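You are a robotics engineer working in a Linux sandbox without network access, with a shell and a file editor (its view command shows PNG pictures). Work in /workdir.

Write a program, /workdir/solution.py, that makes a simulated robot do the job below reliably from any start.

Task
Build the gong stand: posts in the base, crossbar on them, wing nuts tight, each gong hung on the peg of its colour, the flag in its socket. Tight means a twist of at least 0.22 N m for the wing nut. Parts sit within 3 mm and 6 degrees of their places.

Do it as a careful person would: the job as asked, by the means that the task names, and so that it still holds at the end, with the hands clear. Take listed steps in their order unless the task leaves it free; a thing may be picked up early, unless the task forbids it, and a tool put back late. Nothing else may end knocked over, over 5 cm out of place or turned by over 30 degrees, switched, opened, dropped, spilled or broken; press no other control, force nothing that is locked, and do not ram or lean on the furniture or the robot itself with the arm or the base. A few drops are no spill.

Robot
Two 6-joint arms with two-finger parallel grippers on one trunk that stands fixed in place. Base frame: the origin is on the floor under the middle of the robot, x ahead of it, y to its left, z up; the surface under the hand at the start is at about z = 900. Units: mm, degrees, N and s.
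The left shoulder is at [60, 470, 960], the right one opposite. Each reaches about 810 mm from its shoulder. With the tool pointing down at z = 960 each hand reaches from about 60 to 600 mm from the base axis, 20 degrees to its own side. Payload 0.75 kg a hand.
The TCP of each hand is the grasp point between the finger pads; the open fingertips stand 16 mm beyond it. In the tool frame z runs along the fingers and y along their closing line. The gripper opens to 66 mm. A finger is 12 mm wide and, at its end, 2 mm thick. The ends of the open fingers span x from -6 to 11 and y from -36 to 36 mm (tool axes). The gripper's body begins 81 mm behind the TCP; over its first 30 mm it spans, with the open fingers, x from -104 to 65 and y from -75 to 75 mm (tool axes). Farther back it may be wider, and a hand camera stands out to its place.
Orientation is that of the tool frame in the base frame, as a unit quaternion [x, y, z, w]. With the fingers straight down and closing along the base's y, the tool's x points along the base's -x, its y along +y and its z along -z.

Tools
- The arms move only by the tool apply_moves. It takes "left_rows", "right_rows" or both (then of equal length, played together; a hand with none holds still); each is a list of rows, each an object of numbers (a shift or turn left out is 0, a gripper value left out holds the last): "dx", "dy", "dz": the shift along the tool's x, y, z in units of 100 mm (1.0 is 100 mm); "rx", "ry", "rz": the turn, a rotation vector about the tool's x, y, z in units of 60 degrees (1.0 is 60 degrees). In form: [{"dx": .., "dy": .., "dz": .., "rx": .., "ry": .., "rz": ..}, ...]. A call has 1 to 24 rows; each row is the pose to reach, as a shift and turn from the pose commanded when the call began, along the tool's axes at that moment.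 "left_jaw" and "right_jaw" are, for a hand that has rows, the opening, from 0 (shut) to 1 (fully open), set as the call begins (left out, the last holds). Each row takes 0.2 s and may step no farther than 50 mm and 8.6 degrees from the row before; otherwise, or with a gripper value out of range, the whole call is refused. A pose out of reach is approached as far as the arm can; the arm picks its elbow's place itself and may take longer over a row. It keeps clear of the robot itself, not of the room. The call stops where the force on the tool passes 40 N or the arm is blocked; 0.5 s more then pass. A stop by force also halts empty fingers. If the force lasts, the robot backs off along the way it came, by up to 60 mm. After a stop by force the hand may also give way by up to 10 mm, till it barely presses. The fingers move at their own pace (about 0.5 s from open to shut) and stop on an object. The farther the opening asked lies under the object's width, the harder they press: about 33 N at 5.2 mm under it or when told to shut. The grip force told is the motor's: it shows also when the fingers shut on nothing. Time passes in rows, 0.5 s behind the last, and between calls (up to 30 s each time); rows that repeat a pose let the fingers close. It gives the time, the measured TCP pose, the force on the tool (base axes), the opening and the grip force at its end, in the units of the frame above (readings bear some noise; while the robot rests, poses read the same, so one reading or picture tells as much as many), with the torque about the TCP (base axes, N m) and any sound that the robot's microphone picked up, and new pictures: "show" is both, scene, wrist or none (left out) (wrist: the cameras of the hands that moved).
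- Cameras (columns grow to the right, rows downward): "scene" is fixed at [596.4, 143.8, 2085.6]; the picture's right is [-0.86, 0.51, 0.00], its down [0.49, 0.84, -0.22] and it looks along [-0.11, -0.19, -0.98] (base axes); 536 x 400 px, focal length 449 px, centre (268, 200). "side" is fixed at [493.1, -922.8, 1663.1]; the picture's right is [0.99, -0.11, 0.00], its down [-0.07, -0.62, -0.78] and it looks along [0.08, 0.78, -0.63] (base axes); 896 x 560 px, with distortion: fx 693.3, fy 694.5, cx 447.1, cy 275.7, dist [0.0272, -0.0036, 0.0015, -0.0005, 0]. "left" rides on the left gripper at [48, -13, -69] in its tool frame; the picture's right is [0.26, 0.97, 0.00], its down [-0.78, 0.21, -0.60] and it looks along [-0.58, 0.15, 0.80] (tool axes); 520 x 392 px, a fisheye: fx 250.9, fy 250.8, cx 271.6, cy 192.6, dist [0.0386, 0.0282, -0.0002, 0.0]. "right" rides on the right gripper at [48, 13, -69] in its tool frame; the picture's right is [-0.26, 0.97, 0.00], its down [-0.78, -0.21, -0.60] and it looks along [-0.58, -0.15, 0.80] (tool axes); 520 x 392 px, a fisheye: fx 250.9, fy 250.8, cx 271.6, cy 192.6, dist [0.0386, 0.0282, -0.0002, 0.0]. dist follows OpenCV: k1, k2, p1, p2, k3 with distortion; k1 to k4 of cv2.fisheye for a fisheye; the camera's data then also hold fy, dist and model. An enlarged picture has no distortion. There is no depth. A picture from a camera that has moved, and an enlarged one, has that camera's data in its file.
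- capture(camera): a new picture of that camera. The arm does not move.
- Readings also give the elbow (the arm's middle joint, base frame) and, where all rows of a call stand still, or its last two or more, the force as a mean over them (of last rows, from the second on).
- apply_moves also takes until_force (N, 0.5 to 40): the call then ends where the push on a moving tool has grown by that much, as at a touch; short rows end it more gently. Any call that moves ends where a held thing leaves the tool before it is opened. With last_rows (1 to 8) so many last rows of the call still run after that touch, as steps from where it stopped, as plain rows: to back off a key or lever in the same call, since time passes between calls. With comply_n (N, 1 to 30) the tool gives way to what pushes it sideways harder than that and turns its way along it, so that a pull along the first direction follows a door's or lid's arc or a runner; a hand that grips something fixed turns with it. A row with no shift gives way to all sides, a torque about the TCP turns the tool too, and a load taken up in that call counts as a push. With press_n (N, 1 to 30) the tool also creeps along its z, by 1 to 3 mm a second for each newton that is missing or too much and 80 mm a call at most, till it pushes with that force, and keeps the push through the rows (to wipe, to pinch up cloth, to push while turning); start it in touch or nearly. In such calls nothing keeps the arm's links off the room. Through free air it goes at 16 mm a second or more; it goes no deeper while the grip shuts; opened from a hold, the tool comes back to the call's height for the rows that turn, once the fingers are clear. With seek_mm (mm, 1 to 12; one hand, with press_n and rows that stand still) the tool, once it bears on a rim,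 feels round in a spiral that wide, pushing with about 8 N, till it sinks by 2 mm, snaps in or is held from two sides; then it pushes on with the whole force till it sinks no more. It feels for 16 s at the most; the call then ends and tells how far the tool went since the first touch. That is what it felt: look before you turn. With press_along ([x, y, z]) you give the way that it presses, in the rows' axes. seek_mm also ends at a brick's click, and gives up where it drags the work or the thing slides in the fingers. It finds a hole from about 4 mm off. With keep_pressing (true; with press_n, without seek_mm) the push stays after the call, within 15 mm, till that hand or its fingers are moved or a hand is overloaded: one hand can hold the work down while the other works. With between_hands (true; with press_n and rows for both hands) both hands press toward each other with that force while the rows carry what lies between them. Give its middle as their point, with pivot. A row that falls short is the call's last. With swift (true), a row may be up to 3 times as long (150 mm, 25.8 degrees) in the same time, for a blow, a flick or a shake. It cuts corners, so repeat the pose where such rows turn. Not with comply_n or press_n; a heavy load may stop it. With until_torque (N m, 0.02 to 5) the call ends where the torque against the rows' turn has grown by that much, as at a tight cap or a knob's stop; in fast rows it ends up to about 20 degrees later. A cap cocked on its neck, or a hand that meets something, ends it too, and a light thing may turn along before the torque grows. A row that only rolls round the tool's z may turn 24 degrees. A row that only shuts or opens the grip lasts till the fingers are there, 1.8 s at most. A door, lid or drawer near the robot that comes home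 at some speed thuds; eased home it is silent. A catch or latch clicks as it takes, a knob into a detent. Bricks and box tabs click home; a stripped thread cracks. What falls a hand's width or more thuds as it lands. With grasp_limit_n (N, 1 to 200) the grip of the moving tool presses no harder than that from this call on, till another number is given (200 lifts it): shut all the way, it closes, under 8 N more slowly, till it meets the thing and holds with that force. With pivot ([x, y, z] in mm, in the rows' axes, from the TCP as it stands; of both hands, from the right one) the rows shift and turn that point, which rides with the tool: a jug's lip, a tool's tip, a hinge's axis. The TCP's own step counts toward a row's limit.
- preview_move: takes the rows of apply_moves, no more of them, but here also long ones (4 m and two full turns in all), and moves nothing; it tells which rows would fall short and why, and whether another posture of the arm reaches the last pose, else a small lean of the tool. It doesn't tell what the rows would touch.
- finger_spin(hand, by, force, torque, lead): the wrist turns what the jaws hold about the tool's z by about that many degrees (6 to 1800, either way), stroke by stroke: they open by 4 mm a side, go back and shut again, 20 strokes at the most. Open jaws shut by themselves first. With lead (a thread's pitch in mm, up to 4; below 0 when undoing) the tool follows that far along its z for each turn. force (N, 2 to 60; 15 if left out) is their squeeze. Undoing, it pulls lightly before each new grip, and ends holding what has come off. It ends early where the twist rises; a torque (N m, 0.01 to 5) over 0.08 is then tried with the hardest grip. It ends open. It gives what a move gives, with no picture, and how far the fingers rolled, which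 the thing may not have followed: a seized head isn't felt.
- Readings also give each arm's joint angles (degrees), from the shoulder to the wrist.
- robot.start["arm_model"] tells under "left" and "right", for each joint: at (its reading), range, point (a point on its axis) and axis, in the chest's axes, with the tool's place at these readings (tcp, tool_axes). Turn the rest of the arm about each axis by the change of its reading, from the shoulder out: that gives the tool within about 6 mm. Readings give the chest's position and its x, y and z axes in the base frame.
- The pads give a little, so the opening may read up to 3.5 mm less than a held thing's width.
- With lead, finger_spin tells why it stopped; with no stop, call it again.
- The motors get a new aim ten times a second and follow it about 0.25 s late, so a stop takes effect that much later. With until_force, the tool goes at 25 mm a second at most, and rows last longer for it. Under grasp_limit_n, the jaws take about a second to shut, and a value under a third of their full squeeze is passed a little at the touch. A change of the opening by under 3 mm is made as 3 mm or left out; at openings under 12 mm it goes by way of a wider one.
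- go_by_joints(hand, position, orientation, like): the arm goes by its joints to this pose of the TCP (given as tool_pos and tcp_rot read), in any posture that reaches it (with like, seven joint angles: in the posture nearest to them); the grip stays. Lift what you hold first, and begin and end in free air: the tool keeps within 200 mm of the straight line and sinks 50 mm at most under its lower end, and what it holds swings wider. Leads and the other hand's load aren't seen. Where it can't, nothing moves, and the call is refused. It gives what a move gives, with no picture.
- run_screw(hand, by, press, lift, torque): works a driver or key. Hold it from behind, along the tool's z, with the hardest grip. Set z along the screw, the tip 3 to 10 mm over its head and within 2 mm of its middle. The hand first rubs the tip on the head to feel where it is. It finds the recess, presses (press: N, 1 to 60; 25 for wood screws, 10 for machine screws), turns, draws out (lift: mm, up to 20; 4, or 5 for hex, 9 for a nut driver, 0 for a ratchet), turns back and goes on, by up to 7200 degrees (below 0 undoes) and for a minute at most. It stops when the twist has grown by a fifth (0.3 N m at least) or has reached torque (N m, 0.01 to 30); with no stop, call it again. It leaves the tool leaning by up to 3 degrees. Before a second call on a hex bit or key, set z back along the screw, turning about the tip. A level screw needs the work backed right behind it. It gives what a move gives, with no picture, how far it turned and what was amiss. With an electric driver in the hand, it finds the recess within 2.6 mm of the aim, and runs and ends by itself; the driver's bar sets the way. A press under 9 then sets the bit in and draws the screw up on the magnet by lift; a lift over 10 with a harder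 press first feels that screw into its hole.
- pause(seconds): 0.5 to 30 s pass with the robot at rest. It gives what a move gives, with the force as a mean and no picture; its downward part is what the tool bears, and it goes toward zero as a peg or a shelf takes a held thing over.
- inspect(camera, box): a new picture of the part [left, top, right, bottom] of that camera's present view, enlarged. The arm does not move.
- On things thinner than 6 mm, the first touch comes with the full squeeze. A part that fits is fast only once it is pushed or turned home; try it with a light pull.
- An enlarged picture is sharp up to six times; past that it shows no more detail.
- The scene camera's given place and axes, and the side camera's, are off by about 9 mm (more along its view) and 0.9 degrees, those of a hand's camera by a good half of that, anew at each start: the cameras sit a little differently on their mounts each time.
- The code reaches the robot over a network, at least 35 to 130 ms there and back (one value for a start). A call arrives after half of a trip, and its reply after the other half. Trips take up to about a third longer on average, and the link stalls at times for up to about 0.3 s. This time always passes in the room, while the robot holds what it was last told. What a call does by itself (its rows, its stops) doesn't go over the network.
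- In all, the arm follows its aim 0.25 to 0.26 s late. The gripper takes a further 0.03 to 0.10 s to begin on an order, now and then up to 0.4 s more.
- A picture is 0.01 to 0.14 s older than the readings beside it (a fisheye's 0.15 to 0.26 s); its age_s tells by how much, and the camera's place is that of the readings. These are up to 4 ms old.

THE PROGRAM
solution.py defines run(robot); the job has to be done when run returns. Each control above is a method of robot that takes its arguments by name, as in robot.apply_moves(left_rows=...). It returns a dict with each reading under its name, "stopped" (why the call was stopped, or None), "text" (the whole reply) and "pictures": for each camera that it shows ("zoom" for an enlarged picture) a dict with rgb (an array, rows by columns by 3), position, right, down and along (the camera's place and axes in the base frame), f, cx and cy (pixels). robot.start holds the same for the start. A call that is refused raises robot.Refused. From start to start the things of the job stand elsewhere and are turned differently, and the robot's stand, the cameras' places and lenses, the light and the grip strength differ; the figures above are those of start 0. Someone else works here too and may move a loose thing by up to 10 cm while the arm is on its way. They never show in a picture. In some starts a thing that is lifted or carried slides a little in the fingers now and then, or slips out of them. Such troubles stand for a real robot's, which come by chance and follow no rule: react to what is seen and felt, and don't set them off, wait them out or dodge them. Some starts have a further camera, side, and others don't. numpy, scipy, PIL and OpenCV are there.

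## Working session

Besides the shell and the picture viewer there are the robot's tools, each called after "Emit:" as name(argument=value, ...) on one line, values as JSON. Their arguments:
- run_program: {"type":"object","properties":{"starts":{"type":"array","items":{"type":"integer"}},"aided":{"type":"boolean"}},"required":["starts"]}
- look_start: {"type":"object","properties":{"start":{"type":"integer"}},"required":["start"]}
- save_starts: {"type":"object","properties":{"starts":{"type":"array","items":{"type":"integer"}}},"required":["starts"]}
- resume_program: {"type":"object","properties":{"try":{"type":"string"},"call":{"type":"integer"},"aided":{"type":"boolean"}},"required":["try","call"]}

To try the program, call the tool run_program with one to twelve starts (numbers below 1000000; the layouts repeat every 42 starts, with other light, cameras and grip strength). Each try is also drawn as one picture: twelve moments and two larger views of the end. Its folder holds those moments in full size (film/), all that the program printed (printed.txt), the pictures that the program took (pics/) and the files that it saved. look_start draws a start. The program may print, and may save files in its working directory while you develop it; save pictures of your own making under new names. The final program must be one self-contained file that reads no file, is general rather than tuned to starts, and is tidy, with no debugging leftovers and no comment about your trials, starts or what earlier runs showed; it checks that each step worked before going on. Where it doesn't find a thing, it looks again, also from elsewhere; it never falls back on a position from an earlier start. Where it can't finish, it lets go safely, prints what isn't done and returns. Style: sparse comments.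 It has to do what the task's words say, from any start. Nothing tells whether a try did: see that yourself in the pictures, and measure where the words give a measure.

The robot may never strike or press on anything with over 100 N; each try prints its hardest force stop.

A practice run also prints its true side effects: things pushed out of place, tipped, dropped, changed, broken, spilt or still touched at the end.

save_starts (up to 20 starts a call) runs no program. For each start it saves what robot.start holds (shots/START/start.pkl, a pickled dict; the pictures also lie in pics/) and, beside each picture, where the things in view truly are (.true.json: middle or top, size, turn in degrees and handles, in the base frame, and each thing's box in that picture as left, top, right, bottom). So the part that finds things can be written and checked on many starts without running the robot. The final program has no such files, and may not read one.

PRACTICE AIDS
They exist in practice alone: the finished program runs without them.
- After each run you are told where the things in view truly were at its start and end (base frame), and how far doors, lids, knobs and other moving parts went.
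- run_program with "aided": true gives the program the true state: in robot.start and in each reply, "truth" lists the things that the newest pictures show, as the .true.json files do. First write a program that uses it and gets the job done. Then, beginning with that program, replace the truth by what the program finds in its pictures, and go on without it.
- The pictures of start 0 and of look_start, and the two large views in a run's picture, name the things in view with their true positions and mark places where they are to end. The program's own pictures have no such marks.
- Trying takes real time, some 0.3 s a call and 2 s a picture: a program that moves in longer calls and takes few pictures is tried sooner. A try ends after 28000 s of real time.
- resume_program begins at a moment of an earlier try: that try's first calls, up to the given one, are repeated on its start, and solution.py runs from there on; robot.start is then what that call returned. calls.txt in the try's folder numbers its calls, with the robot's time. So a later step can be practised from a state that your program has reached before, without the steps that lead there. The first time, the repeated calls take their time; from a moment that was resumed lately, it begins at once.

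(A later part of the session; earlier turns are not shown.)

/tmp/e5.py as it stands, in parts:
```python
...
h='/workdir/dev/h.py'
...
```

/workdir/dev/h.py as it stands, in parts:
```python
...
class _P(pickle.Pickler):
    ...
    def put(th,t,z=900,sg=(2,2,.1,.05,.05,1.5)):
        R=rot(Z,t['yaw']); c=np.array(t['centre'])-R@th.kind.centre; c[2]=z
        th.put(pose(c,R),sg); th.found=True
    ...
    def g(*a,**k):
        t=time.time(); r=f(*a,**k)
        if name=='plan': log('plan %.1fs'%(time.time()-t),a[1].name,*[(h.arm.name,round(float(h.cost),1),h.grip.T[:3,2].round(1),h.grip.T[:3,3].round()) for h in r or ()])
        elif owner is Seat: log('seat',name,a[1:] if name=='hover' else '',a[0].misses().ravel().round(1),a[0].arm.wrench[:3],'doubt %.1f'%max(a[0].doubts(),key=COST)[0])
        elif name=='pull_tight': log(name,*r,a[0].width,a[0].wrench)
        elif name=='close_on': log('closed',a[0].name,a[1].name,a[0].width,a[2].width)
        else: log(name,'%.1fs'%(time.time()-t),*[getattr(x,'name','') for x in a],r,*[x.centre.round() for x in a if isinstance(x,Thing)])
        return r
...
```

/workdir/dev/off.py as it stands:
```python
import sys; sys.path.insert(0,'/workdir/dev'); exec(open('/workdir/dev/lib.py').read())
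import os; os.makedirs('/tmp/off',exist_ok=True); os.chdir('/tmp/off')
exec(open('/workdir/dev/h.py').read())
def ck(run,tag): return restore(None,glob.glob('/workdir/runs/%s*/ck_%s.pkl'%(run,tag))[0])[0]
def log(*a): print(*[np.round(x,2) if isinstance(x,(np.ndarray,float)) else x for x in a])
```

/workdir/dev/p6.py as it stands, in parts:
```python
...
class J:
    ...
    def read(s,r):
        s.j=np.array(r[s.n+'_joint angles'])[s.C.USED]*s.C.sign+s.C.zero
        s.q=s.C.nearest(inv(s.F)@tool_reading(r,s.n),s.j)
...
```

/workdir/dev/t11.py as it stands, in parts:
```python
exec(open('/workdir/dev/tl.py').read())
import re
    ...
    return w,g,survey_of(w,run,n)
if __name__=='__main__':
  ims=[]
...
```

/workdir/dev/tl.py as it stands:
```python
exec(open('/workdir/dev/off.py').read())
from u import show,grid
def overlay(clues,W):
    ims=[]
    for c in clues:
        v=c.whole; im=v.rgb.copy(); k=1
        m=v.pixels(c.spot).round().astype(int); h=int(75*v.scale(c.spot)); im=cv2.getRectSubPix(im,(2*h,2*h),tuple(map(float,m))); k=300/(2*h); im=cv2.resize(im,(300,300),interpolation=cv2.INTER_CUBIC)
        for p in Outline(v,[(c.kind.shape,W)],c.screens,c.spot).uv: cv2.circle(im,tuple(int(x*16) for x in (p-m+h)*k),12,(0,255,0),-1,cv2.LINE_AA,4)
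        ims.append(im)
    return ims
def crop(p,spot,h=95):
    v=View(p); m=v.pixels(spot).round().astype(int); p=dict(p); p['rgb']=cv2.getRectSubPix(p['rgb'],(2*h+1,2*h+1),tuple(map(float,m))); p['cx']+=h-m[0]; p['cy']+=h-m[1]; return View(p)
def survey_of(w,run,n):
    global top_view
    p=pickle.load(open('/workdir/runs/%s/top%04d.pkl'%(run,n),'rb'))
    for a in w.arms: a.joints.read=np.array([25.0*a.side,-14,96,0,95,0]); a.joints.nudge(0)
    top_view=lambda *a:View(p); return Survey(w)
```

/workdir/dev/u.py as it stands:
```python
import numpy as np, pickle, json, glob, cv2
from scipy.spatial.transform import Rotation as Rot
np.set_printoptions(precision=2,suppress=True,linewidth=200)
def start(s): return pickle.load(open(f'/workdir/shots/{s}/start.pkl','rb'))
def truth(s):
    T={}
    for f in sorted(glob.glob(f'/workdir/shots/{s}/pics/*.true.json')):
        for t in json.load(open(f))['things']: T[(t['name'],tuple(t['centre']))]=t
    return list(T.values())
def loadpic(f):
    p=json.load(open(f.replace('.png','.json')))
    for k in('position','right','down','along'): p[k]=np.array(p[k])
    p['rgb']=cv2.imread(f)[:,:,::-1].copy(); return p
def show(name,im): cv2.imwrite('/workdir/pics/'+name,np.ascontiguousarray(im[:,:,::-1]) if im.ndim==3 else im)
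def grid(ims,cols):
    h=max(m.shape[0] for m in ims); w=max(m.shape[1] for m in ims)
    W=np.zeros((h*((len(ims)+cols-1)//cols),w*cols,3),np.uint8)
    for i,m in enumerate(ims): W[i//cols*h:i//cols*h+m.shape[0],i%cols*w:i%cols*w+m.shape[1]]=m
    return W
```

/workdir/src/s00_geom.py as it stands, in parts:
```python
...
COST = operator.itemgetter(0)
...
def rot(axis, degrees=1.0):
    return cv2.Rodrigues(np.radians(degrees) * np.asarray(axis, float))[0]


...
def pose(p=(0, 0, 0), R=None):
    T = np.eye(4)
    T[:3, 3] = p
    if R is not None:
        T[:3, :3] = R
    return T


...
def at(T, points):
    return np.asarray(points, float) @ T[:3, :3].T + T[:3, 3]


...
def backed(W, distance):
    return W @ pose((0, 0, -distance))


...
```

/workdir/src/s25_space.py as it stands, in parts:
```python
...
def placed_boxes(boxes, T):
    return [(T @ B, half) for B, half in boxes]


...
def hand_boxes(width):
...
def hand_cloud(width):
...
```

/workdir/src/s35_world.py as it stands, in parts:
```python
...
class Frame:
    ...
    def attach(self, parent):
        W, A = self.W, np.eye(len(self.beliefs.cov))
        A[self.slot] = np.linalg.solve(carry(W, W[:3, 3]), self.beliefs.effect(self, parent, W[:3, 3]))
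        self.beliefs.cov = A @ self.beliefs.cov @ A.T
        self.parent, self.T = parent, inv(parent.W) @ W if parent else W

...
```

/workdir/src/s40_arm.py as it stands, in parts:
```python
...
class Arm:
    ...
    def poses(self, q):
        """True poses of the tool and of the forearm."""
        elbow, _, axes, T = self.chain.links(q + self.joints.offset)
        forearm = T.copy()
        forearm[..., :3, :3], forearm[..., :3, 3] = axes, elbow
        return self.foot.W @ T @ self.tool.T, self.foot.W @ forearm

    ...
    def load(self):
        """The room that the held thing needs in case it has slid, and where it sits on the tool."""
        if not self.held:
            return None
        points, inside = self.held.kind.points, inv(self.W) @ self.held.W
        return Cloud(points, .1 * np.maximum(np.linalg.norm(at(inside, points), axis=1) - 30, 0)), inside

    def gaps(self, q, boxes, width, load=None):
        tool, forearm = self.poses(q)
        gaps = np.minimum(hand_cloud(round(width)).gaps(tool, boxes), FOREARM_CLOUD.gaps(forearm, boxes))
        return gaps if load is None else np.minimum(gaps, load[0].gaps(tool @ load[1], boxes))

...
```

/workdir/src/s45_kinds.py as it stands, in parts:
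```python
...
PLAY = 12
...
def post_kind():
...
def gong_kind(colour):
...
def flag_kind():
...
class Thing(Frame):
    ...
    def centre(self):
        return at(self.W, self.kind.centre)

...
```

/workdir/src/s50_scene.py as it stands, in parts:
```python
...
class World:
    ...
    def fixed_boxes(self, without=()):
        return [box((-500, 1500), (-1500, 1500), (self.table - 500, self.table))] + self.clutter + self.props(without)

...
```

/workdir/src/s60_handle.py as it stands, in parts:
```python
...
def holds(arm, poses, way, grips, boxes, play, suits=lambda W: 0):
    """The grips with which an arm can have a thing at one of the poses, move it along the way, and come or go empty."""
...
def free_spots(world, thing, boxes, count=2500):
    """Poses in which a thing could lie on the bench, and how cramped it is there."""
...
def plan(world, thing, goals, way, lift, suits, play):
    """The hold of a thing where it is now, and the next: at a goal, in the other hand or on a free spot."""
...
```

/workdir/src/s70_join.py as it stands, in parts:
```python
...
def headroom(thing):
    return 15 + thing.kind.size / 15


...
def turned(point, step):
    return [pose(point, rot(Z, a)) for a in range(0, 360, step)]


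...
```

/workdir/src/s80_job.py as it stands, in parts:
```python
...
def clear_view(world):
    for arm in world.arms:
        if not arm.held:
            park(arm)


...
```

```bash
cd /workdir/dev; export OMP_NUM_THREADS=1 OPENBLAS_NUM_THREADS=1; cat > n1.py <<'EOF'
# random nut places: can they be taken?
exec(open('/workdir/dev/tl.py').read())
_plan=plan.__closure__[[c.cell_contents.__name__ if callable(c.cell_contents) else '' for c in plan.__closure__].index('plan')].cell_contents
def lie(n,xy,yaw,roll,z=908.3): 
    W=pose((*xy,z),rot(Z,yaw)@rot(X,90)@rot(Z,roll))@pose((0,0,-11.3)); n.put(W,6*[.3]); n.attach(None); n.found=True; n.mounted=False
def goals_of(w,k):
    return [w.posts[k].W@p for p in turned(132*Z,15)],(6+headroom(w.nuts[0]))*Z,35*Z,lambda W:0
def counts(w,n,k,play=PLAY):
    boxes=w.fixed_boxes([n]); g,way,lift,su=goals_of(w,k)
    s=[h for a in w.arms for h in holds(a,[n.W],lift,n.kind.grips,boxes,play)]
    e=[h for a in w.arms for h in holds(a,g,way,n.kind.grips,boxes,6)]
    return sorted(s,key=COST),sorted(e,key=COST)
def d(h): return (h.arm.name[0],round(h.cost),round(h.grip.width),h.grip.T[:3,2].round(1).tolist())
if __name__=='__main__':
    w=ck('031_start25','3'); n=max(w.nuts,key=lambda n:n.centre[1]); clear_view(w) if 0 else 0
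    for yaw in range(0,360,45):
      for roll in (30,0):
        lie(n,(393,-105),yaw,roll); s,e=counts(w,n,0); t=time.time(); p=_plan(w,n,*goals_of(w,0),PLAY)
        print(yaw,roll,len(s),len(e),p and [d(h) for h in p],'%.0fs'%(time.time()-t))
    print([d(h) for h in e]); print(w.posts[0].W[:3,3],w.posts[1].W[:3,3])
EOF
python3 n1.py
```

```text
0 30 27 448 [('r', 35, 23, [0.0, -1.0, 0.0]), ('r', 33, 23, [0.0, -1.0, 0.0])] 8s
0 0 20 448 [('r', 34, 35, [0.2, -1.0, 0.0]), ('r', 29, 35, [0.2, -1.0, 0.0])] 8s
45 30 24 448 [('r', 39, 23, [0.0, -1.0, 0.0]), ('r', 33, 23, [0.0, -1.0, 0.0])] 8s
45 0 33 448 [('r', 34, 35, [0.2, -1.0, 0.0]), ('r', 29, 35, [0.2, -1.0, 0.0])] 8s
90 30 15 448 [('r', 55, 29, [-0.7, -0.7, 0.2]), ('r', 52, 29, [-0.7, -0.7, 0.2])] 8s
90 0 21 448 [('r', 7, 35, [0.0, -1.0, 0.3]), ('r', 4, 35, [0.0, -1.0, 0.3])] 8s
135 30 10 448 [('r', 34, 23, [-0.7, -0.7, 0.0]), ('r', 35, 23, [-0.7, -0.7, 0.0])] 8s
135 0 26 448 [('r', 41, 35, [-0.2, -1.0, 0.0]), ('r', 31, 35, [-0.2, -1.0, 0.0])] 8s
180 30 7 448 [('r', 34, 23, [-0.7, -0.7, 0.0]), ('r', 34, 23, [-0.7, -0.7, 0.0])] 8s
180 0 20 448 [('r', 34, 35, [-0.2, -1.0, 0.0]), ('r', 31, 35, [-0.2, -1.0, 0.0])] 8s
225 30 18 448 [('r', 45, 35, [-0.4, -0.9, -0.3]), ('r', 39, 35, [-0.4, -0.9, -0.3])] 8s
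225 0 35 448 [('r', 9, 35, [0.0, -1.0, -0.3]), ('r', 4, 35, [0.0, -1.0, -0.3])] 8s
270 30 21 448 [('r', 48, 35, [-0.4, -0.8, -0.5]), ('r', 40, 35, [-0.4, -0.8, -0.5])] 8s
270 0 25 448 [('r', 12, 35, [0.0, -0.9, -0.5]), ('r', 4, 35, [0.0, -0.9, -0.5])] 8s
315 30 34 448 [('r', 44, 35, [-0.4, -0.9, -0.3]), ('r', 39, 35, [-0.4, -0.9, -0.3])] 8s
315 0 28 448 [('r', 9, 35, [0.0, -1.0, -0.3]), ('r', 4, 35, [0.0, -1.0, -0.3])] 8s
[('l', 2, 35, [0.0, 0.9, -0.5]), ('l', 2, 35, [0.0, -0.9, -0.5]), ('l', 3, 35, [0.0, -0.7, -0.7]), ('l', 3, 35, [0.0, 0.7, -0.7]), ('l', 3, 35, [0.0, 1.0, -0.3]), ('l', 3, 35, [0.0, -1.0, -0.3]), ('r', 4, 35, [0.0, -0.9, -0.5]), ('r', 4, 35, [0.0, 0.9, -0.5]), ('r', 4, 35, [0.0, 1.0, -0.3]), ('r', 4, 35, [0.0, -1.0, -0.3]), ('l', 4, 35, [0.0, 1.0, -0.0]), ('l', 4, 35, [0.0, -1.0, -0.0]), ('l', 7, 35, [0.0, -0.5, -0.9]), ('l', 7, 35, [0.0, 0.5, -0.9]), ('r', 7, 35, [0.0, -1.0, -0.0]), ('r', 7, 35, [0.0, 1.0, -0.0]), ('l', 8, 35, [0.0, -0.7, -0.7]), ('l', 8, 35, [0.0, 0.7, -0.7]), ('l', 8, 35, [0.0, 1.0, 0.3]), ('l', 8, 35, [0.0, -1.0, 0.3]), ('l', 9, 35, [0.0, -0.9, -0.5]), ('l', 9, 35, [0.0, 0.9, -0.5]), ('l', 10, 35, [0.0, -1.0, -0.3]), ('l', 10, 35, [0.0, 1.0, -0.3]), ('l', 11, 35, [0.0, -1.0, -0.0]), ('l', 11, 35, [0.0, 1.0, -0.0]), ('r', 11, 35, [0.0, -0.9, -0.5]), ('r', 11, 35, [0.0, 0.9, -0.5]), ('l', 11, 35, [0.0, -0.5, -0.9]), ('l', 11, 35, [0.0, 0.5, -0.9]), ('r', 12, 35, [0.0, -1.0, -0.3]), ('r', 12, 35, [0.0, 1.0, -0.3]), ('l', 12, 35, [0.0, 1.0, 0.3]), ('l', 12, 35, [0.0, -1.0, 0.3]), ('r', 13, 35, [0.0, -1.0, -0.0]), ('r', 13, 35, [0.0, 1.0, -0.0]), ('l', 14, 35, [0.2, -0.8, -0.5]), ('l', 14, 35, [-0.2, 0.8, -0.5]), ('l', 14, 35, [0.0, -0.9, -0.5]), ('l', 14, 35, [0.0, 0.9, -0.5]), ('l', 14, 35, [-0.2, -0.8, -0.5]), ('l', 14, 35, [0.2, 0.8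, -0.5]), ('l', 15, 35, [-0.1, -0.7, -0.7]), ('l', 15, 35, [0.1, 0.7, -0.7]), ('l', 15, 35, [0.0, 0.7, -0.7]), ('l', 15, 35, [0.0, -0.7, -0.7]), ('l', 15, 35, [-0.1, 0.7, -0.7]), ('l', 15, 35, [0.1, -0.7, -0.7]), ('l', 15, 35, [0.2, 0.9, -0.3]), ('l', 15, 35, [-0.2, -0.9, -0.3]), ('l', 15, 35, [0.0, 1.0, -0.3]), ('l', 15, 35, [0.0, -1.0, -0.3]), ('l', 15, 35, [0.2, -0.9, -0.3]), ('l', 15, 35, [-0.2, 0.9, -0.3]), ('l', 15, 17, [0.9, 0.0, -0.5]), ('l', 15, 17, [-0.9, 0.0, -0.5]), ('l', 15, 17, [0.7, 0.0, -0.7]), ('l', 15, 17, [-0.7, 0.0, -0.7]), ('r', 16, 35, [-0.2, -0.8, -0.5]), ('r', 16, 35, [0.2, 0.8, -0.5]), ('r', 16, 35, [0.0, -0.9, -0.5]), ('r', 16, 35, [0.0, 0.9, -0.5]), ('r', 16, 35, [-0.2, -0.9, -0.3]), ('r', 16, 35, [0.2, 0.9, -0.3]), ('r', 16, 35, [0.2, -0.9, -0.3]), ('r', 16, 35, [-0.2, 0.9, -0.3]), ('r', 16, 35, [0.0, -1.0, -0.3]), ('r', 16, 35, [0.0, 1.0, -0.3]), ('l', 16, 35, [0.0, -1.0, -0.0]), ('l', 16, 35, [0.0, 1.0, -0.0]), ('r', 16, 35, [0.2, -0.8, -0.5]), ('r', 16, 35, [-0.2, 0.8, -0.5]), ('l', 16, 17, [1.0, 0.0, -0.3]), ('l', 16, 17, [-1.0, 0.0, -0.3]), ('l', 16, 35, [0.2, -1.0, 0.0]), ('l', 16, 35, [-0.2, 1.0, 0.0]), ('r', 16, 17, [0.9, 0.0, -0.5]), ('r', 16, 17, [-0.9, 0.0, -0.5]), ('r', 17, 17, [1.0, 0.0, -0.3]), ('r', 17, 17, [-1.0, 0.0, -0.3]), ('l', 18, 17, [0.5, 0.0, -0.9]), ('l', 18, 17, [-0.5, 0.0, -0.9]), ('l', 18, 35, [-0.1, -0.5, -0.9]), ('l', 18, 35, [0.1, 0.5, -0.9]), ('r', 18, 35, [0.0, -1.0, -0.0]), ('r', 18, 35, [0.0, 1.0, -0.0]), ('l', 18, 35, [0.1, -0.5, -0.9]), ('l', 18, 35, [-0.1, 0.5, -0.9]), ('r', 19, 35, [0.2, -1.0, 0.0]), ('r', 19, 35, [-0.2, 1.0, 0.0]), ('l', 19, 17, [1.0, 0.0, -0.0]), ('l', 19, 17, [-1.0, 0.0, -0.0]), ('l', 19, 35, [0.0, -0.5, -0.9]), ('l', 19, 35, [0.0, 0.5, -0.9]), ('r', 19, 35, [-0.2, -1.0, 0.0]), ('r', 19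, 35, [0.2, 1.0, 0.0]), ('l', 20, 35, [0.0, -0.7, -0.7]), ('l', 20, 35, [0.0, 0.7, -0.7]), ('l', 20, 35, [-0.1, -0.7, -0.7]), ('l', 20, 35, [0.1, 0.7, -0.7]), ('l', 20, 35, [0.1, -0.7, -0.7]), ('l', 20, 35, [-0.1, 0.7, -0.7]), ('l', 21, 17, [0.7, 0.0, -0.7]), ('l', 21, 17, [-0.7, 0.0, -0.7]), ('l', 21, 35, [0.2, 1.0, 0.0]), ('l', 21, 35, [-0.2, -1.0, 0.0]), ('l', 21, 35, [0.0, -0.9, -0.5]), ('l', 21, 35, [0.0, 0.9, -0.5]), ('l', 21, 35, [-0.2, -0.8, -0.5]), ('l', 21, 35, [0.2, 0.8, -0.5]), ('l', 21, 35, [0.2, -0.8, -0.5]), ('l', 21, 35, [-0.2, 0.8, -0.5]), ('l', 22, 17, [0.5, 0.0, -0.9]), ('l', 22, 17, [-0.5, 0.0, -0.9]), ('l', 22, 17, [0.9, 0.0, -0.5]), ('l', 22, 17, [-0.9, 0.0, -0.5]), ('l', 22, 35, [-0.2, -0.9, -0.3]), ('l', 22, 35, [0.2, 0.9, -0.3]), ('l', 22, 35, [0.2, -0.9, -0.3]), ('l', 22, 35, [-0.2, 0.9, -0.3]), ('l', 22, 35, [0.0, -1.0, -0.3]), ('l', 22, 35, [0.0, 1.0, -0.3]), ('r', 23, 35, [-0.2, -0.8, -0.5]), ('r', 23, 35, [0.2, 0.8, -0.5]), ('l', 23, 35, [0.2, -1.0, 0.0]), ('l', 23, 35, [-0.2, 1.0, 0.0]), ('r', 23, 35, [0.0, -0.9, -0.5]), ('r', 23, 35, [0.0, 0.9, -0.5]), ('l', 23, 35, [0.0, -1.0, -0.0]), ('l', 23, 35, [0.0, 1.0, -0.0]), ('l', 23, 35, [-0.2, -1.0, 0.0]), ('l', 23, 35, [0.2, 1.0, 0.0]), ('l', 23, 35, [-0.1, -0.5, -0.9]), ('l', 23, 35, [0.1, 0.5, -0.9]), ('l', 23, 35, [0.1, -0.5, -0.9]), ('l', 23, 35, [-0.1, 0.5, -0.9]), ('r', 23, 35, [0.2, -0.8, -0.5]), ('r', 23, 35, [-0.2, 0.8, -0.5]), ('l', 23, 17, [1.0, 0.0, -0.3]), ('l', 23, 17, [-1.0, 0.0, -0.3]), ('l', 23, 35, [0.0, -1.0, 0.3]), ('l', 23, 35, [0.0, 1.0, 0.3]), ('l', 23, 35, [0.0, -0.5, -0.9]), ('l', 23, 35, [0.0, 0.5, -0.9]), ('r', 23, 17, [0.9, 0.0, -0.5]), ('r', 23, 17, [-0.9, 0.0, -0.5]), ('r', 23, 35, [-0.2, -0.9, -0.3]), ('r', 23, 35, [0.2, 0.9, -0.3]), ('r', 24, 35, [-0.2, 0.9, -0.3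]), ('r', 24, 35, [0.2, -0.9, -0.3]), ('r', 24, 35, [0.0, -1.0, -0.3]), ('r', 24, 35, [0.0, 1.0, -0.3]), ('l', 24, 35, [0.0, -1.0, 0.3]), ('l', 24, 35, [0.0, 1.0, 0.3]), ('l', 24, 35, [-0.2, 0.9, 0.3]), ('l', 24, 35, [0.2, -0.9, 0.3]), ('r', 24, 17, [1.0, 0.0, -0.3]), ('r', 24, 17, [-1.0, 0.0, -0.3]), ('l', 25, 35, [0.2, 0.9, 0.3]), ('l', 25, 35, [-0.2, -0.9, 0.3]), ('r', 25, 35, [0.0, -1.0, -0.0]), ('r', 25, 35, [0.0, 1.0, -0.0]), ('r', 25, 35, [-0.2, -1.0, 0.0]), ('r', 25, 35, [0.2, 1.0, 0.0]), ('r', 25, 35, [0.2, -1.0, 0.0]), ('r', 25, 35, [-0.2, 1.0, 0.0]), ('r', 26, 17, [0.7, 0.0, -0.7]), ('r', 26, 17, [-0.7, 0.0, -0.7]), ('l', 26, 17, [1.0, 0.0, -0.0]), ('l', 26, 17, [-1.0, 0.0, -0.0]), ('l', 26, 35, [0.2, -0.8, -0.5]), ('l', 26, 35, [-0.2, 0.8, -0.5]), ('l', 26, 35, [-0.2, -0.8, -0.5]), ('l', 26, 35, [0.2, 0.8, -0.5]), ('l', 26, 35, [0.4, -0.8, -0.5]), ('l', 26, 35, [-0.4, 0.8, -0.5]), ('l', 26, 35, [-0.4, -0.8, -0.5]), ('l', 26, 35, [0.4, 0.8, -0.5]), ('l', 26, 35, [0.3, -0.6, -0.7]), ('l', 26, 35, [-0.3, 0.6, -0.7]), ('l', 27, 35, [-0.3, -0.6, -0.7]), ('l', 27, 35, [0.3, 0.6, -0.7]), ('l', 27, 35, [-0.1, -0.7, -0.7]), ('l', 27, 35, [0.1, 0.7, -0.7]), ('l', 27, 35, [0.2, 0.9, -0.3]), ('l', 27, 35, [-0.2, -0.9, -0.3]), ('l', 27, 35, [0.1, -0.7, -0.7]), ('l', 27, 35, [-0.1, 0.7, -0.7]), ('l', 27, 35, [0.2, -0.9, -0.3]), ('l', 27, 35, [-0.2, 0.9, -0.3]), ('l', 27, 35, [-0.4, -0.9, -0.3]), ('l', 27, 35, [0.4, 0.9, -0.3]), ('l', 27, 35, [0.4, -0.9, -0.3]), ('l', 27, 35, [-0.4, 0.9, -0.3]), ('r', 27, 35, [0.4, -0.9, -0.3]), ('r', 27, 35, [-0.4, 0.9, -0.3]), ('r', 28, 35, [-0.4, -0.9, -0.3]), ('r', 28, 35, [0.4, 0.9, -0.3]), ('r', 28, 35, [-0.2, -0.8, -0.5]), ('r', 28, 35, [0.2, 0.8, -0.5]), ('r', 28, 35, [0.2, 0.9, -0.3]), ('r', 28, 35, [-0.2, -0.9, -0.3]), ('r', 28, 35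, [0.2, -0.9, -0.3]), ('r', 28, 35, [-0.2, 0.9, -0.3]), ('r', 28, 35, [-0.4, -0.8, -0.5]), ('r', 28, 35, [0.4, 0.8, -0.5]), ('l', 28, 35, [0.2, -1.0, 0.0]), ('l', 28, 35, [-0.2, 1.0, 0.0]), ('r', 28, 35, [0.2, -0.8, -0.5]), ('r', 28, 35, [-0.2, 0.8, -0.5]), ('l', 28, 35, [0.4, -0.9, -0.0]), ('l', 28, 35, [-0.4, 0.9, -0.0]), ('r', 28, 35, [0.4, -0.8, -0.5]), ('r', 28, 35, [-0.4, 0.8, -0.5]), ('l', 28, 35, [0.4, 0.9, -0.0]), ('l', 28, 35, [-0.4, -0.9, -0.0]), ('l', 29, 35, [-0.2, -0.5, -0.9]), ('l', 29, 35, [0.2, 0.5, -0.9]), ('l', 29, 35, [-0.2, 0.5, -0.9]), ('l', 29, 35, [0.2, -0.5, -0.9]), ('r', 29, 35, [0.2, -1.0, 0.0]), ('r', 29, 35, [-0.2, 1.0, 0.0]), ('l', 30, 35, [-0.1, -0.5, -0.9]), ('l', 30, 35, [0.1, 0.5, -0.9]), ('l', 30, 35, [0.1, -0.5, -0.9]), ('l', 30, 35, [-0.1, 0.5, -0.9]), ('r', 30, 35, [0.4, -0.9, -0.0]), ('r', 30, 35, [-0.4, 0.9, -0.0]), ('r', 31, 35, [0.2, 1.0, 0.0]), ('r', 31, 35, [-0.2, -1.0, 0.0]), ('r', 31, 35, [-0.4, -0.9, -0.0]), ('r', 31, 35, [0.4, 0.9, -0.0]), ('l', 32, 35, [0.1, 0.7, -0.7]), ('l', 32, 35, [-0.1, -0.7, -0.7]), ('l', 32, 35, [-0.3, -0.6, -0.7]), ('l', 32, 35, [0.3, 0.6, -0.7]), ('l', 32, 35, [0.1, -0.7, -0.7]), ('l', 32, 35, [-0.1, 0.7, -0.7]), ('l', 32, 35, [0.3, -0.6, -0.7]), ('l', 32, 35, [-0.3, 0.6, -0.7]), ('r', 32, 17, [-1.0, 0.0, -0.0]), ('r', 32, 17, [1.0, 0.0, -0.0]), ('l', 32, 35, [0.2, 1.0, 0.0]), ('l', 32, 35, [-0.2, -1.0, 0.0]), ('l', 33, 35, [-0.2, -0.8, -0.5]), ('l', 33, 35, [0.2, 0.8, -0.5]), ('l', 33, 35, [0.2, -0.8, -0.5]), ('l', 33, 35, [-0.2, 0.8, -0.5]), ('l', 33, 35, [0.4, -0.8, -0.5]), ('l', 33, 35, [-0.4, 0.8, -0.5]), ('l', 33, 35, [0.4, 0.8, -0.5]), ('l', 33, 35, [-0.4, -0.8, -0.5]), ('l', 34, 35, [-0.2, -0.9, -0.3]), ('l', 34, 35, [0.2, 0.9, -0.3]), ('l', 34, 35, [-0.4, -0.9, -0.3]), ('l', 34, 35, [0.4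, 0.9, -0.3]), ('l', 34, 35, [0.4, -0.9, -0.3]), ('l', 34, 35, [-0.4, 0.9, -0.3]), ('l', 34, 35, [0.2, -0.9, -0.3]), ('l', 34, 35, [-0.2, 0.9, -0.3]), ('r', 34, 35, [-0.2, -0.8, -0.5]), ('r', 34, 35, [0.2, 0.8, -0.5]), ('r', 35, 35, [-0.4, -0.8, -0.5]), ('r', 35, 35, [0.4, 0.8, -0.5]), ('l', 35, 35, [-0.4, -0.9, -0.0]), ('l', 35, 35, [0.4, 0.9, -0.0]), ('l', 35, 35, [0.4, -0.9, -0.0]), ('l', 35, 35, [-0.4, 0.9, -0.0]), ('l', 35, 35, [-0.2, -0.5, -0.9]), ('l', 35, 35, [0.2, 0.5, -0.9]), ('r', 35, 35, [0.4, -0.8, -0.5]), ('r', 35, 35, [-0.4, 0.8, -0.5]), ('l', 35, 35, [-0.2, 0.5, -0.9]), ('l', 35, 35, [0.2, -0.5, -0.9]), ('l', 35, 35, [0.2, -1.0, 0.0]), ('l', 35, 35, [-0.2, 1.0, 0.0]), ('l', 35, 35, [-0.2, -1.0, 0.0]), ('l', 35, 35, [0.2, 1.0, 0.0]), ('l', 35, 35, [-0.1, -0.5, -0.9]), ('l', 35, 35, [0.1, 0.5, -0.9]), ('l', 35, 35, [0.1, -0.5, -0.9]), ('l', 35, 35, [-0.1, 0.5, -0.9]), ('r', 35, 35, [0.2, -0.8, -0.5]), ('r', 35, 35, [-0.2, 0.8, -0.5]), ('l', 35, 17, [-0.8, 0.3, -0.5]), ('l', 35, 17, [0.8, -0.3, -0.5]), ('l', 35, 35, [-0.2, -0.9, 0.3]), ('l', 35, 35, [0.2, 0.9, 0.3]), ('l', 35, 17, [0.8, 0.3, -0.5]), ('l', 35, 17, [-0.8, -0.3, -0.5]), ('l', 35, 17, [0.7, 0.2, -0.7]), ('l', 35, 17, [-0.7, -0.2, -0.7]), ('l', 35, 17, [0.7, -0.2, -0.7]), ('l', 35, 17, [-0.7, 0.2, -0.7]), ('r', 35, 35, [-0.4, -0.9, -0.3]), ('r', 35, 35, [0.4, 0.9, -0.3]), ('l', 35, 35, [-0.4, -0.9, 0.3]), ('l', 35, 35, [0.4, 0.9, 0.3]), ('r', 35, 35, [0.4, -0.9, -0.3]), ('r', 35, 35, [-0.4, 0.9, -0.3]), ('r', 35, 35, [-0.2, -0.9, -0.3]), ('r', 35, 35, [0.2, 0.9, -0.3]), ('l', 35, 35, [0.4, -0.9, 0.3]), ('l', 35, 35, [-0.4, 0.9, 0.3]), ('r', 35, 35, [0.2, -0.9, -0.3]), ('r', 35, 35, [-0.2, 0.9, -0.3]), ('l', 36, 35, [-0.2, 0.9, 0.3]), ('l', 36, 35, [0.2, -0.9, 0.3]), ('l', 36, 35, [0.2, 0.9, 0.3]),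 ('l', 36, 35, [-0.2, -0.9, 0.3]), ('l', 36, 17, [0.9, 0.3, -0.3]), ('l', 36, 17, [-0.9, -0.3, -0.3]), ('r', 37, 17, [0.8, 0.3, -0.5]), ('r', 37, 17, [-0.8, -0.3, -0.5]), ('l', 37, 17, [-0.9, 0.3, -0.3]), ('l', 37, 17, [0.9, -0.3, -0.3]), ('r', 37, 17, [0.8, -0.3, -0.5]), ('r', 37, 17, [-0.8, 0.3, -0.5]), ('r', 37, 35, [0.2, -1.0, 0.0]), ('r', 37, 35, [-0.2, 1.0, 0.0]), ('l', 37, 17, [0.5, -0.2, -0.9]), ('l', 37, 17, [-0.5, 0.2, -0.9]), ('r', 37, 35, [-0.2, -1.0, 0.0]), ('r', 37, 35, [0.2, 1.0, 0.0]), ('r', 38, 35, [0.4, -0.9, -0.0]), ('r', 38, 35, [-0.4, 0.9, -0.0]), ('r', 38, 35, [-0.4, -0.9, -0.0]), ('r', 38, 35, [0.4, 0.9, -0.0]), ('r', 38, 17, [0.9, -0.3, -0.3]), ('r', 38, 17, [-0.9, 0.3, -0.3]), ('r', 38, 17, [0.9, 0.3, -0.3]), ('r', 38, 17, [-0.9, -0.3, -0.3]), ('l', 38, 17, [0.5, 0.2, -0.9]), ('l', 38, 17, [-0.5, -0.2, -0.9]), ('l', 38, 35, [0.4, -0.8, -0.5]), ('l', 38, 35, [-0.4, 0.8, -0.5]), ('l', 38, 35, [0.4, 0.8, -0.5]), ('l', 38, 35, [-0.4, -0.8, -0.5]), ('l', 38, 17, [0.9, -0.3, -0.0]), ('l', 38, 17, [-0.9, 0.3, -0.0]), ('l', 38, 35, [0.3, -0.6, -0.7]), ('l', 38, 35, [-0.3, 0.6, -0.7]), ('l', 39, 35, [-0.3, -0.6, -0.7]), ('l', 39, 35, [0.3, 0.6, -0.7]), ('l', 39, 17, [0.9, 0.3, -0.0]), ('l', 39, 17, [-0.9, -0.3, -0.0]), ('l', 39, 35, [0.4, 0.9, -0.3]), ('l', 39, 35, [-0.4, -0.9, -0.3]), ('l', 39, 35, [0.4, -0.9, -0.3]), ('l', 39, 35, [-0.4, 0.9, -0.3]), ('r', 39, 35, [0.4, -0.9, -0.3]), ('r', 39, 35, [-0.4, 0.9, -0.3]), ('r', 39, 35, [-0.4, -0.9, -0.3]), ('r', 39, 35, [0.4, 0.9, -0.3]), ('l', 39, 35, [-0.4, -0.9, -0.0]), ('l', 39, 35, [0.4, 0.9, -0.0]), ('l', 40, 35, [0.4, -0.9, -0.0]), ('l', 40, 35, [-0.4, 0.9, -0.0]), ('r', 40, 35, [-0.4, -0.8, -0.5]), ('r', 40, 35, [0.4, 0.8, -0.5]), ('r', 40, 35, [0.4, -0.8, -0.5]), ('r', 40, 35, [-0.4, 0.8, -0.5]), ('l',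 41, 17, [0.7, -0.2, -0.7]), ('l', 41, 17, [-0.7, 0.2, -0.7]), ('l', 41, 17, [0.7, 0.2, -0.7]), ('l', 41, 17, [-0.7, -0.2, -0.7]), ('l', 41, 35, [-0.2, -0.5, -0.9]), ('l', 41, 35, [0.2, 0.5, -0.9]), ('l', 41, 17, [0.5, 0.2, -0.9]), ('l', 41, 17, [-0.5, -0.2, -0.9]), ('l', 41, 17, [0.5, -0.2, -0.9]), ('l', 41, 17, [-0.5, 0.2, -0.9]), ('l', 41, 35, [0.2, -0.5, -0.9]), ('l', 41, 35, [-0.2, 0.5, -0.9]), ('l', 42, 17, [0.8, -0.3, -0.5]), ('l', 42, 17, [-0.8, 0.3, -0.5]), ('l', 42, 17, [0.8, 0.3, -0.5]), ('l', 42, 17, [-0.8, -0.3, -0.5]), ('r', 42, 35, [-0.4, -0.9, -0.0]), ('r', 42, 35, [0.4, 0.9, -0.0]), ('l', 43, 17, [-0.9, -0.3, -0.3]), ('l', 43, 17, [0.9, 0.3, -0.3]), ('l', 43, 17, [-0.9, 0.3, -0.3]), ('l', 43, 17, [0.9, -0.3, -0.3]), ('r', 43, 17, [0.8, 0.3, -0.5]), ('r', 43, 17, [-0.8, -0.3, -0.5]), ('r', 44, 17, [-0.8, 0.3, -0.5]), ('r', 44, 17, [0.8, -0.3, -0.5]), ('r', 44, 17, [-0.9, -0.3, -0.3]), ('r', 44, 17, [0.9, 0.3, -0.3]), ('r', 44, 35, [-0.2, -0.9, 0.3]), ('r', 44, 35, [0.2, 0.9, 0.3]), ('l', 44, 35, [-0.3, -0.6, -0.7]), ('l', 44, 35, [0.3, 0.6, -0.7]), ('l', 44, 35, [0.3, -0.6, -0.7]), ('l', 44, 35, [-0.3, 0.6, -0.7]), ('r', 44, 17, [0.9, -0.3, -0.3]), ('r', 44, 17, [-0.9, 0.3, -0.3]), ('l', 44, 17, [-0.9, -0.3, -0.0]), ('l', 44, 17, [0.9, 0.3, -0.0]), ('l', 45, 17, [-0.9, 0.3, -0.0]), ('l', 45, 17, [0.9, -0.3, -0.0]), ('r', 45, 35, [-0.4, 0.9, -0.0]), ('r', 45, 35, [0.4, -0.9, -0.0]), ('l', 45, 35, [0.4, -0.8, -0.5]), ('l', 45, 35, [-0.4, 0.8, -0.5]), ('l', 45, 35, [-0.4, -0.8, -0.5]), ('l', 45, 35, [0.4, 0.8, -0.5]), ('l', 46, 35, [-0.4, -0.9, -0.3]), ('l', 46, 35, [0.4, 0.9, -0.3]), ('l', 46, 35, [0.4, -0.9, -0.3]), ('l', 46, 35, [-0.4, 0.9, -0.3]), ('r', 46, 17, [0.7, 0.2, -0.7]), ('r', 46, 17, [-0.7, -0.2, -0.7]), ('r', 47, 35, [-0.4, -0.8, -0.5]), ('r',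 47, 35, [0.4, 0.8, -0.5]), ('l', 47, 35, [-0.4, -0.9, -0.0]), ('l', 47, 35, [0.4, 0.9, -0.0]), ('l', 47, 35, [0.4, -0.9, -0.0]), ('l', 47, 35, [-0.4, 0.9, -0.0]), ('r', 47, 35, [0.4, -0.8, -0.5]), ('r', 47, 35, [-0.4, 0.8, -0.5]), ('l', 47, 35, [-0.2, -0.5, -0.9]), ('l', 47, 35, [0.2, 0.5, -0.9]), ('l', 47, 35, [0.2, -0.5, -0.9]), ('l', 47, 35, [-0.2, 0.5, -0.9]), ('l', 47, 17, [-0.9, -0.3, 0.3]), ('l', 47, 17, [0.9, 0.3, 0.3]), ('l', 47, 35, [-0.4, -0.9, 0.3]), ('l', 47, 35, [0.4, 0.9, 0.3]), ('l', 47, 35, [-0.4, -0.9, 0.3]), ('l', 47, 35, [0.4, 0.9, 0.3]), ('r', 47, 35, [-0.4, -0.9, -0.3]), ('r', 47, 35, [0.4, 0.9, -0.3]), ('r', 47, 35, [0.4, -0.9, -0.3]), ('r', 47, 35, [-0.4, 0.9, -0.3]), ('l', 47, 35, [0.4, -0.9, 0.3]), ('l', 47, 35, [-0.4, 0.9, 0.3]), ('l', 48, 17, [0.9, -0.3, 0.3]), ('l', 48, 17, [-0.9, 0.3, 0.3]), ('r', 49, 35, [-0.4, -0.9, -0.0]), ('r', 49, 35, [0.4, 0.9, -0.0]), ('r', 52, 17, [0.9, -0.3, -0.0]), ('r', 52, 17, [-0.9, 0.3, -0.0]), ('r', 53, 17, [0.9, 0.3, -0.0]), ('r', 53, 17, [-0.9, -0.3, -0.0]), ('r', 53, 35, [0.4, -0.9, -0.0]), ('r', 53, 35, [-0.4, 0.9, -0.0])]
[510.15  50.95 908.41] [ 487.9  -218.25  908.61]
```

```bash
cd /workdir/dev; export OMP_NUM_THREADS=1 OPENBLAS_NUM_THREADS=1; cat > /tmp/t.py <<'EOF'
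exec(open('/workdir/dev/n1.py').read().split("if __name__")[0])
w=ck('031_start25','3'); n=max(w.nuts,key=lambda n:n.centre[1]); print(n.centre)
for h in (443,478,512,586):
    W=pickle.load(open('/workdir/runs/031_start25/h%04d.pkl'%h,'rb'))[0]['W']; n.put(W,6*[.3]); n.attach(None)
    s,e=counts(w,n,0); p=_plan(w,n,*goals_of(w,0),PLAY)
    print(h,W[2,:3].round(2),n.centre.round(),at(W,n.kind.points)[:,2].min().round(1),len(s),[d(x) for x in s[:3]],p and [d(x) for x in p])
    boxes=w.fixed_boxes([n]); poses,cr=free_spots(w,n,boxes)
    print('  usable',[[round(float(hand_cloud(round(x.grip.width+PLAY)).gaps(poses[0]@x.grip.T,boxes[:1])[0]),1) for x in g[:12]] for g in (s,)],len(poses))
EOF
python3 /tmp/t.py | cut -c1-400
```

```text
[414.65 -93.22 908.03]
443 [ 0.04  0.85 -0.53] [ 394. -105.  907.] 898.5 0 [] None
  usable [[]] 481
478 [ 0.01 -0.87 -0.48] [392. -82. 908.] 899.7 3 [('r', 55, 23, [0.0, 1.0, 0.3]), ('r', 58, 23, [-0.3, 0.9, 0.3]), ('r', 76, 29, [-0.2, 0.9, 0.4])] None
  usable [[-230.0, -227.5, -223.2]] 465
512 [ 0.    0.86 -0.51] [413. -93. 908.] 900.6 1 [('r', 57, 23, [0.3, -0.9, 0.3])] None
  usable [[1.6]] 492
586 [-0.25 -0.97 -0.02] [399. -57. 907.] 897.0 24 [('l', 34, 35, [0.1, 0.7, 0.7]), ('r', 35, 23, [0.0, 1.0, 0.0]), ('r', 36, 23, [-0.3, 1.0, 0.0])] None
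  usable [[-179.8, -233.0, -230.4, -211.8, -211.8, -232.8, -186.0, -216.3, -216.3, -232.8, -233.0, -230.4]] 483
```

```bash
cd /workdir/dev; export OMP_NUM_THREADS=1 OPENBLAS_NUM_THREADS=1; grep -n "plan\|put_down\|pass_to\|TROUBLE" ../runs/031_start21/log.txt | tail -22 | cut -c1-210 | sed 's/array//g'; cat > /tmp/t.py <<'EOF'
exec(open('/workdir/dev/off.py').read())
def share(a,b):
    return min(hand_cloud(round(b.width + PLAY)).gaps([backed(b.T, d) for d in (0, 20, 45)],placed_boxes(hand_boxes(a.width), a.T)).min(), hand_cloud(round(a.width + PLAY)).gaps([backed(a.T, d) for d in (0, 20, 45)],placed_boxes(hand_boxes(b.width), b.T)).min())
rng=np.random.default_rng(0)
for k in (flag_kind(),gong_kind('white'),post_kind()):
    G=k.grips; g=[]
    for _ in range(700):
        a,b=G[rng.integers(len(G))],G[rng.integers(len(G))]
        if a.T[:3,2]@b.T[:3,2]<.3: g.append(share(a,b))
    print(len(G),np.histogram(g,[-99,0,1,1.5,2,3,4,6,99])[0])
EOF
python3 /tmp/t.py
```

```text
801:[1037 1528/2585] plan 2.4s flag ('right', 0.0, ([-0.2,  0.8, -0.5]), ([ 2., -7., 41.])) ('right', 11.2, ([-0.2,  0.8, -0.5]), ([ 2., -7., 41.]))
803:[1043 1544/2600] TROUBLE Slipped the flag slipped from the right hand review<send<_send2<_send4<play<follow<travel<go<enter<set_flag<attempt<attempt 
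819:[1069 1582/2645] plan 2.4s flag ('right', 24.5, ([-0. , -0.9,  0.5]), ([ 0., 15., 27.])) ('left', 3.6, ([ 0. ,  0.9, -0.5]), ([  0., -12.,  34.]))
824:[1084 1605/2666] TROUBLE Slipped the flag slipped from the right hand review<send<_send2<_send4<play<line<pick<bring<fetch<set_flag<attempt<attempt 
834:[1106 1639/2709] plan 2.8s flag ('right', 26.9, ([-0. , -0.9,  0.5]), ([ 0., 10., 19.])) ('left', 3.6, ([ 0. ,  0.9, -0.5]), ([  0., -12.,  34.]))
839:[1124 1670/2742] plan 3.7s flag ('right', 0.0, ([ 0. , -0.9,  0.5]), ([ 0., 11., 20.])) ('right', 5.5, ([ 0. , -0.9,  0.5]), ([ 0., 11., 20.]))
843:[1137 1703/2778] put_down 35.8s  None
844:[1137 1703/2781] plan 2.3s flag ('right', 21.6, ([-0. , -0.9,  0.5]), ([ 0., 10., 19.])) ('left', 3.6, ([ 0. ,  0.9, -0.5]), ([  0., -12.,  34.]))
846:[1140 1708/2784] TROUBLE Lost the flag is not where it was thought to be reach_for<pick<bring<fetch<set_flag<attempt<attempt 
855:[1163 1748/2826] plan 2.2s flag ('right', 23.5, ([-0. , -0.9,  0.5]), ([ 0., 10., 19.])) ('left', 3.3, ([ 0. ,  0.9, -0.5]), ([  0., -12.,  34.]))
857:[1168 1765/2838] TROUBLE Lost the flag is not where it was thought to be reach_for<pick<bring<fetch<set_flag<attempt<attempt 
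866:[1192 1809/2888] plan 2.6s flag ('right', 23.7, ([-0. , -0.9,  0.5]), ([ 0., 10., 19.])) ('left', 3.3, ([ 0. ,  0.9, -0.5]), ([  0., -12.,  34.]))
871:[1209 1840/2918] plan 3.5s flag ('right', 0.0, ([-0. , -0.9,  0.5]), ([ 0., 10., 20.])) ('right', 4.2, ([-0. , -0.9,  0.5]), ([ 0., 10., 20.]))
874:[1218 1854/2934] put_down 15.7s  None
875:[1218 1854/2936] plan 2.6s flag ('right', 21.1, ([-0. , -0.9,  0.5]), ([ 0., 10., 19.])) ('left', 3.3, ([ 0. ,  0.9, -0.5]), ([  0., -12.,  34.]))
880:[1232 1872/2957] plan 3.6s flag ('right', 0.0, ([ 0. , -0.9,  0.5]), ([-0., 12., 20.])) ('right', 3.5, ([ 0. , -0.9,  0.5]), ([-0., 12., 20.]))
883:[1238 1885/2971] put_down 14.1s  None
884:[1238 1885/2974] plan 2.7s flag ('right', 20.7, ([-0. , -0.9,  0.5]), ([ 0., 10., 19.])) ('left', 3.3, ([ 0. ,  0.9, -0.5]), ([  0., -12.,  34.]))
889:[1249 1900/2991] plan 3.6s flag ('right', 0.0, ([ 0. , -0.9,  0.5]), ([ 0., 11., 19.])) ('right', 3.4, ([ 0. , -0.9,  0.5]), ([ 0., 11., 19.]))
893:[1256 1912/3004] put_down 13.3s  None
894:[1256 1912/3008] plan 3.1s flag ('right', 20.8, ([-0. , -0.9,  0.5]), ([ 0., 10., 19.])) ('left', 3.3, ([ 0. ,  0.9, -0.5]), ([  0., -12.,  34.]))
896:[1259 1918/3012] TROUBLE Lost the flag is not where it was thought to be reach_for<pick<bring<fetch<set_flag<attempt<attempt 
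302 [427   8   0   1   0   0   0   0]
264 [233  13   7  20  14  11  21 182]
356 [283  15  11  15  17  12  15 130]
```

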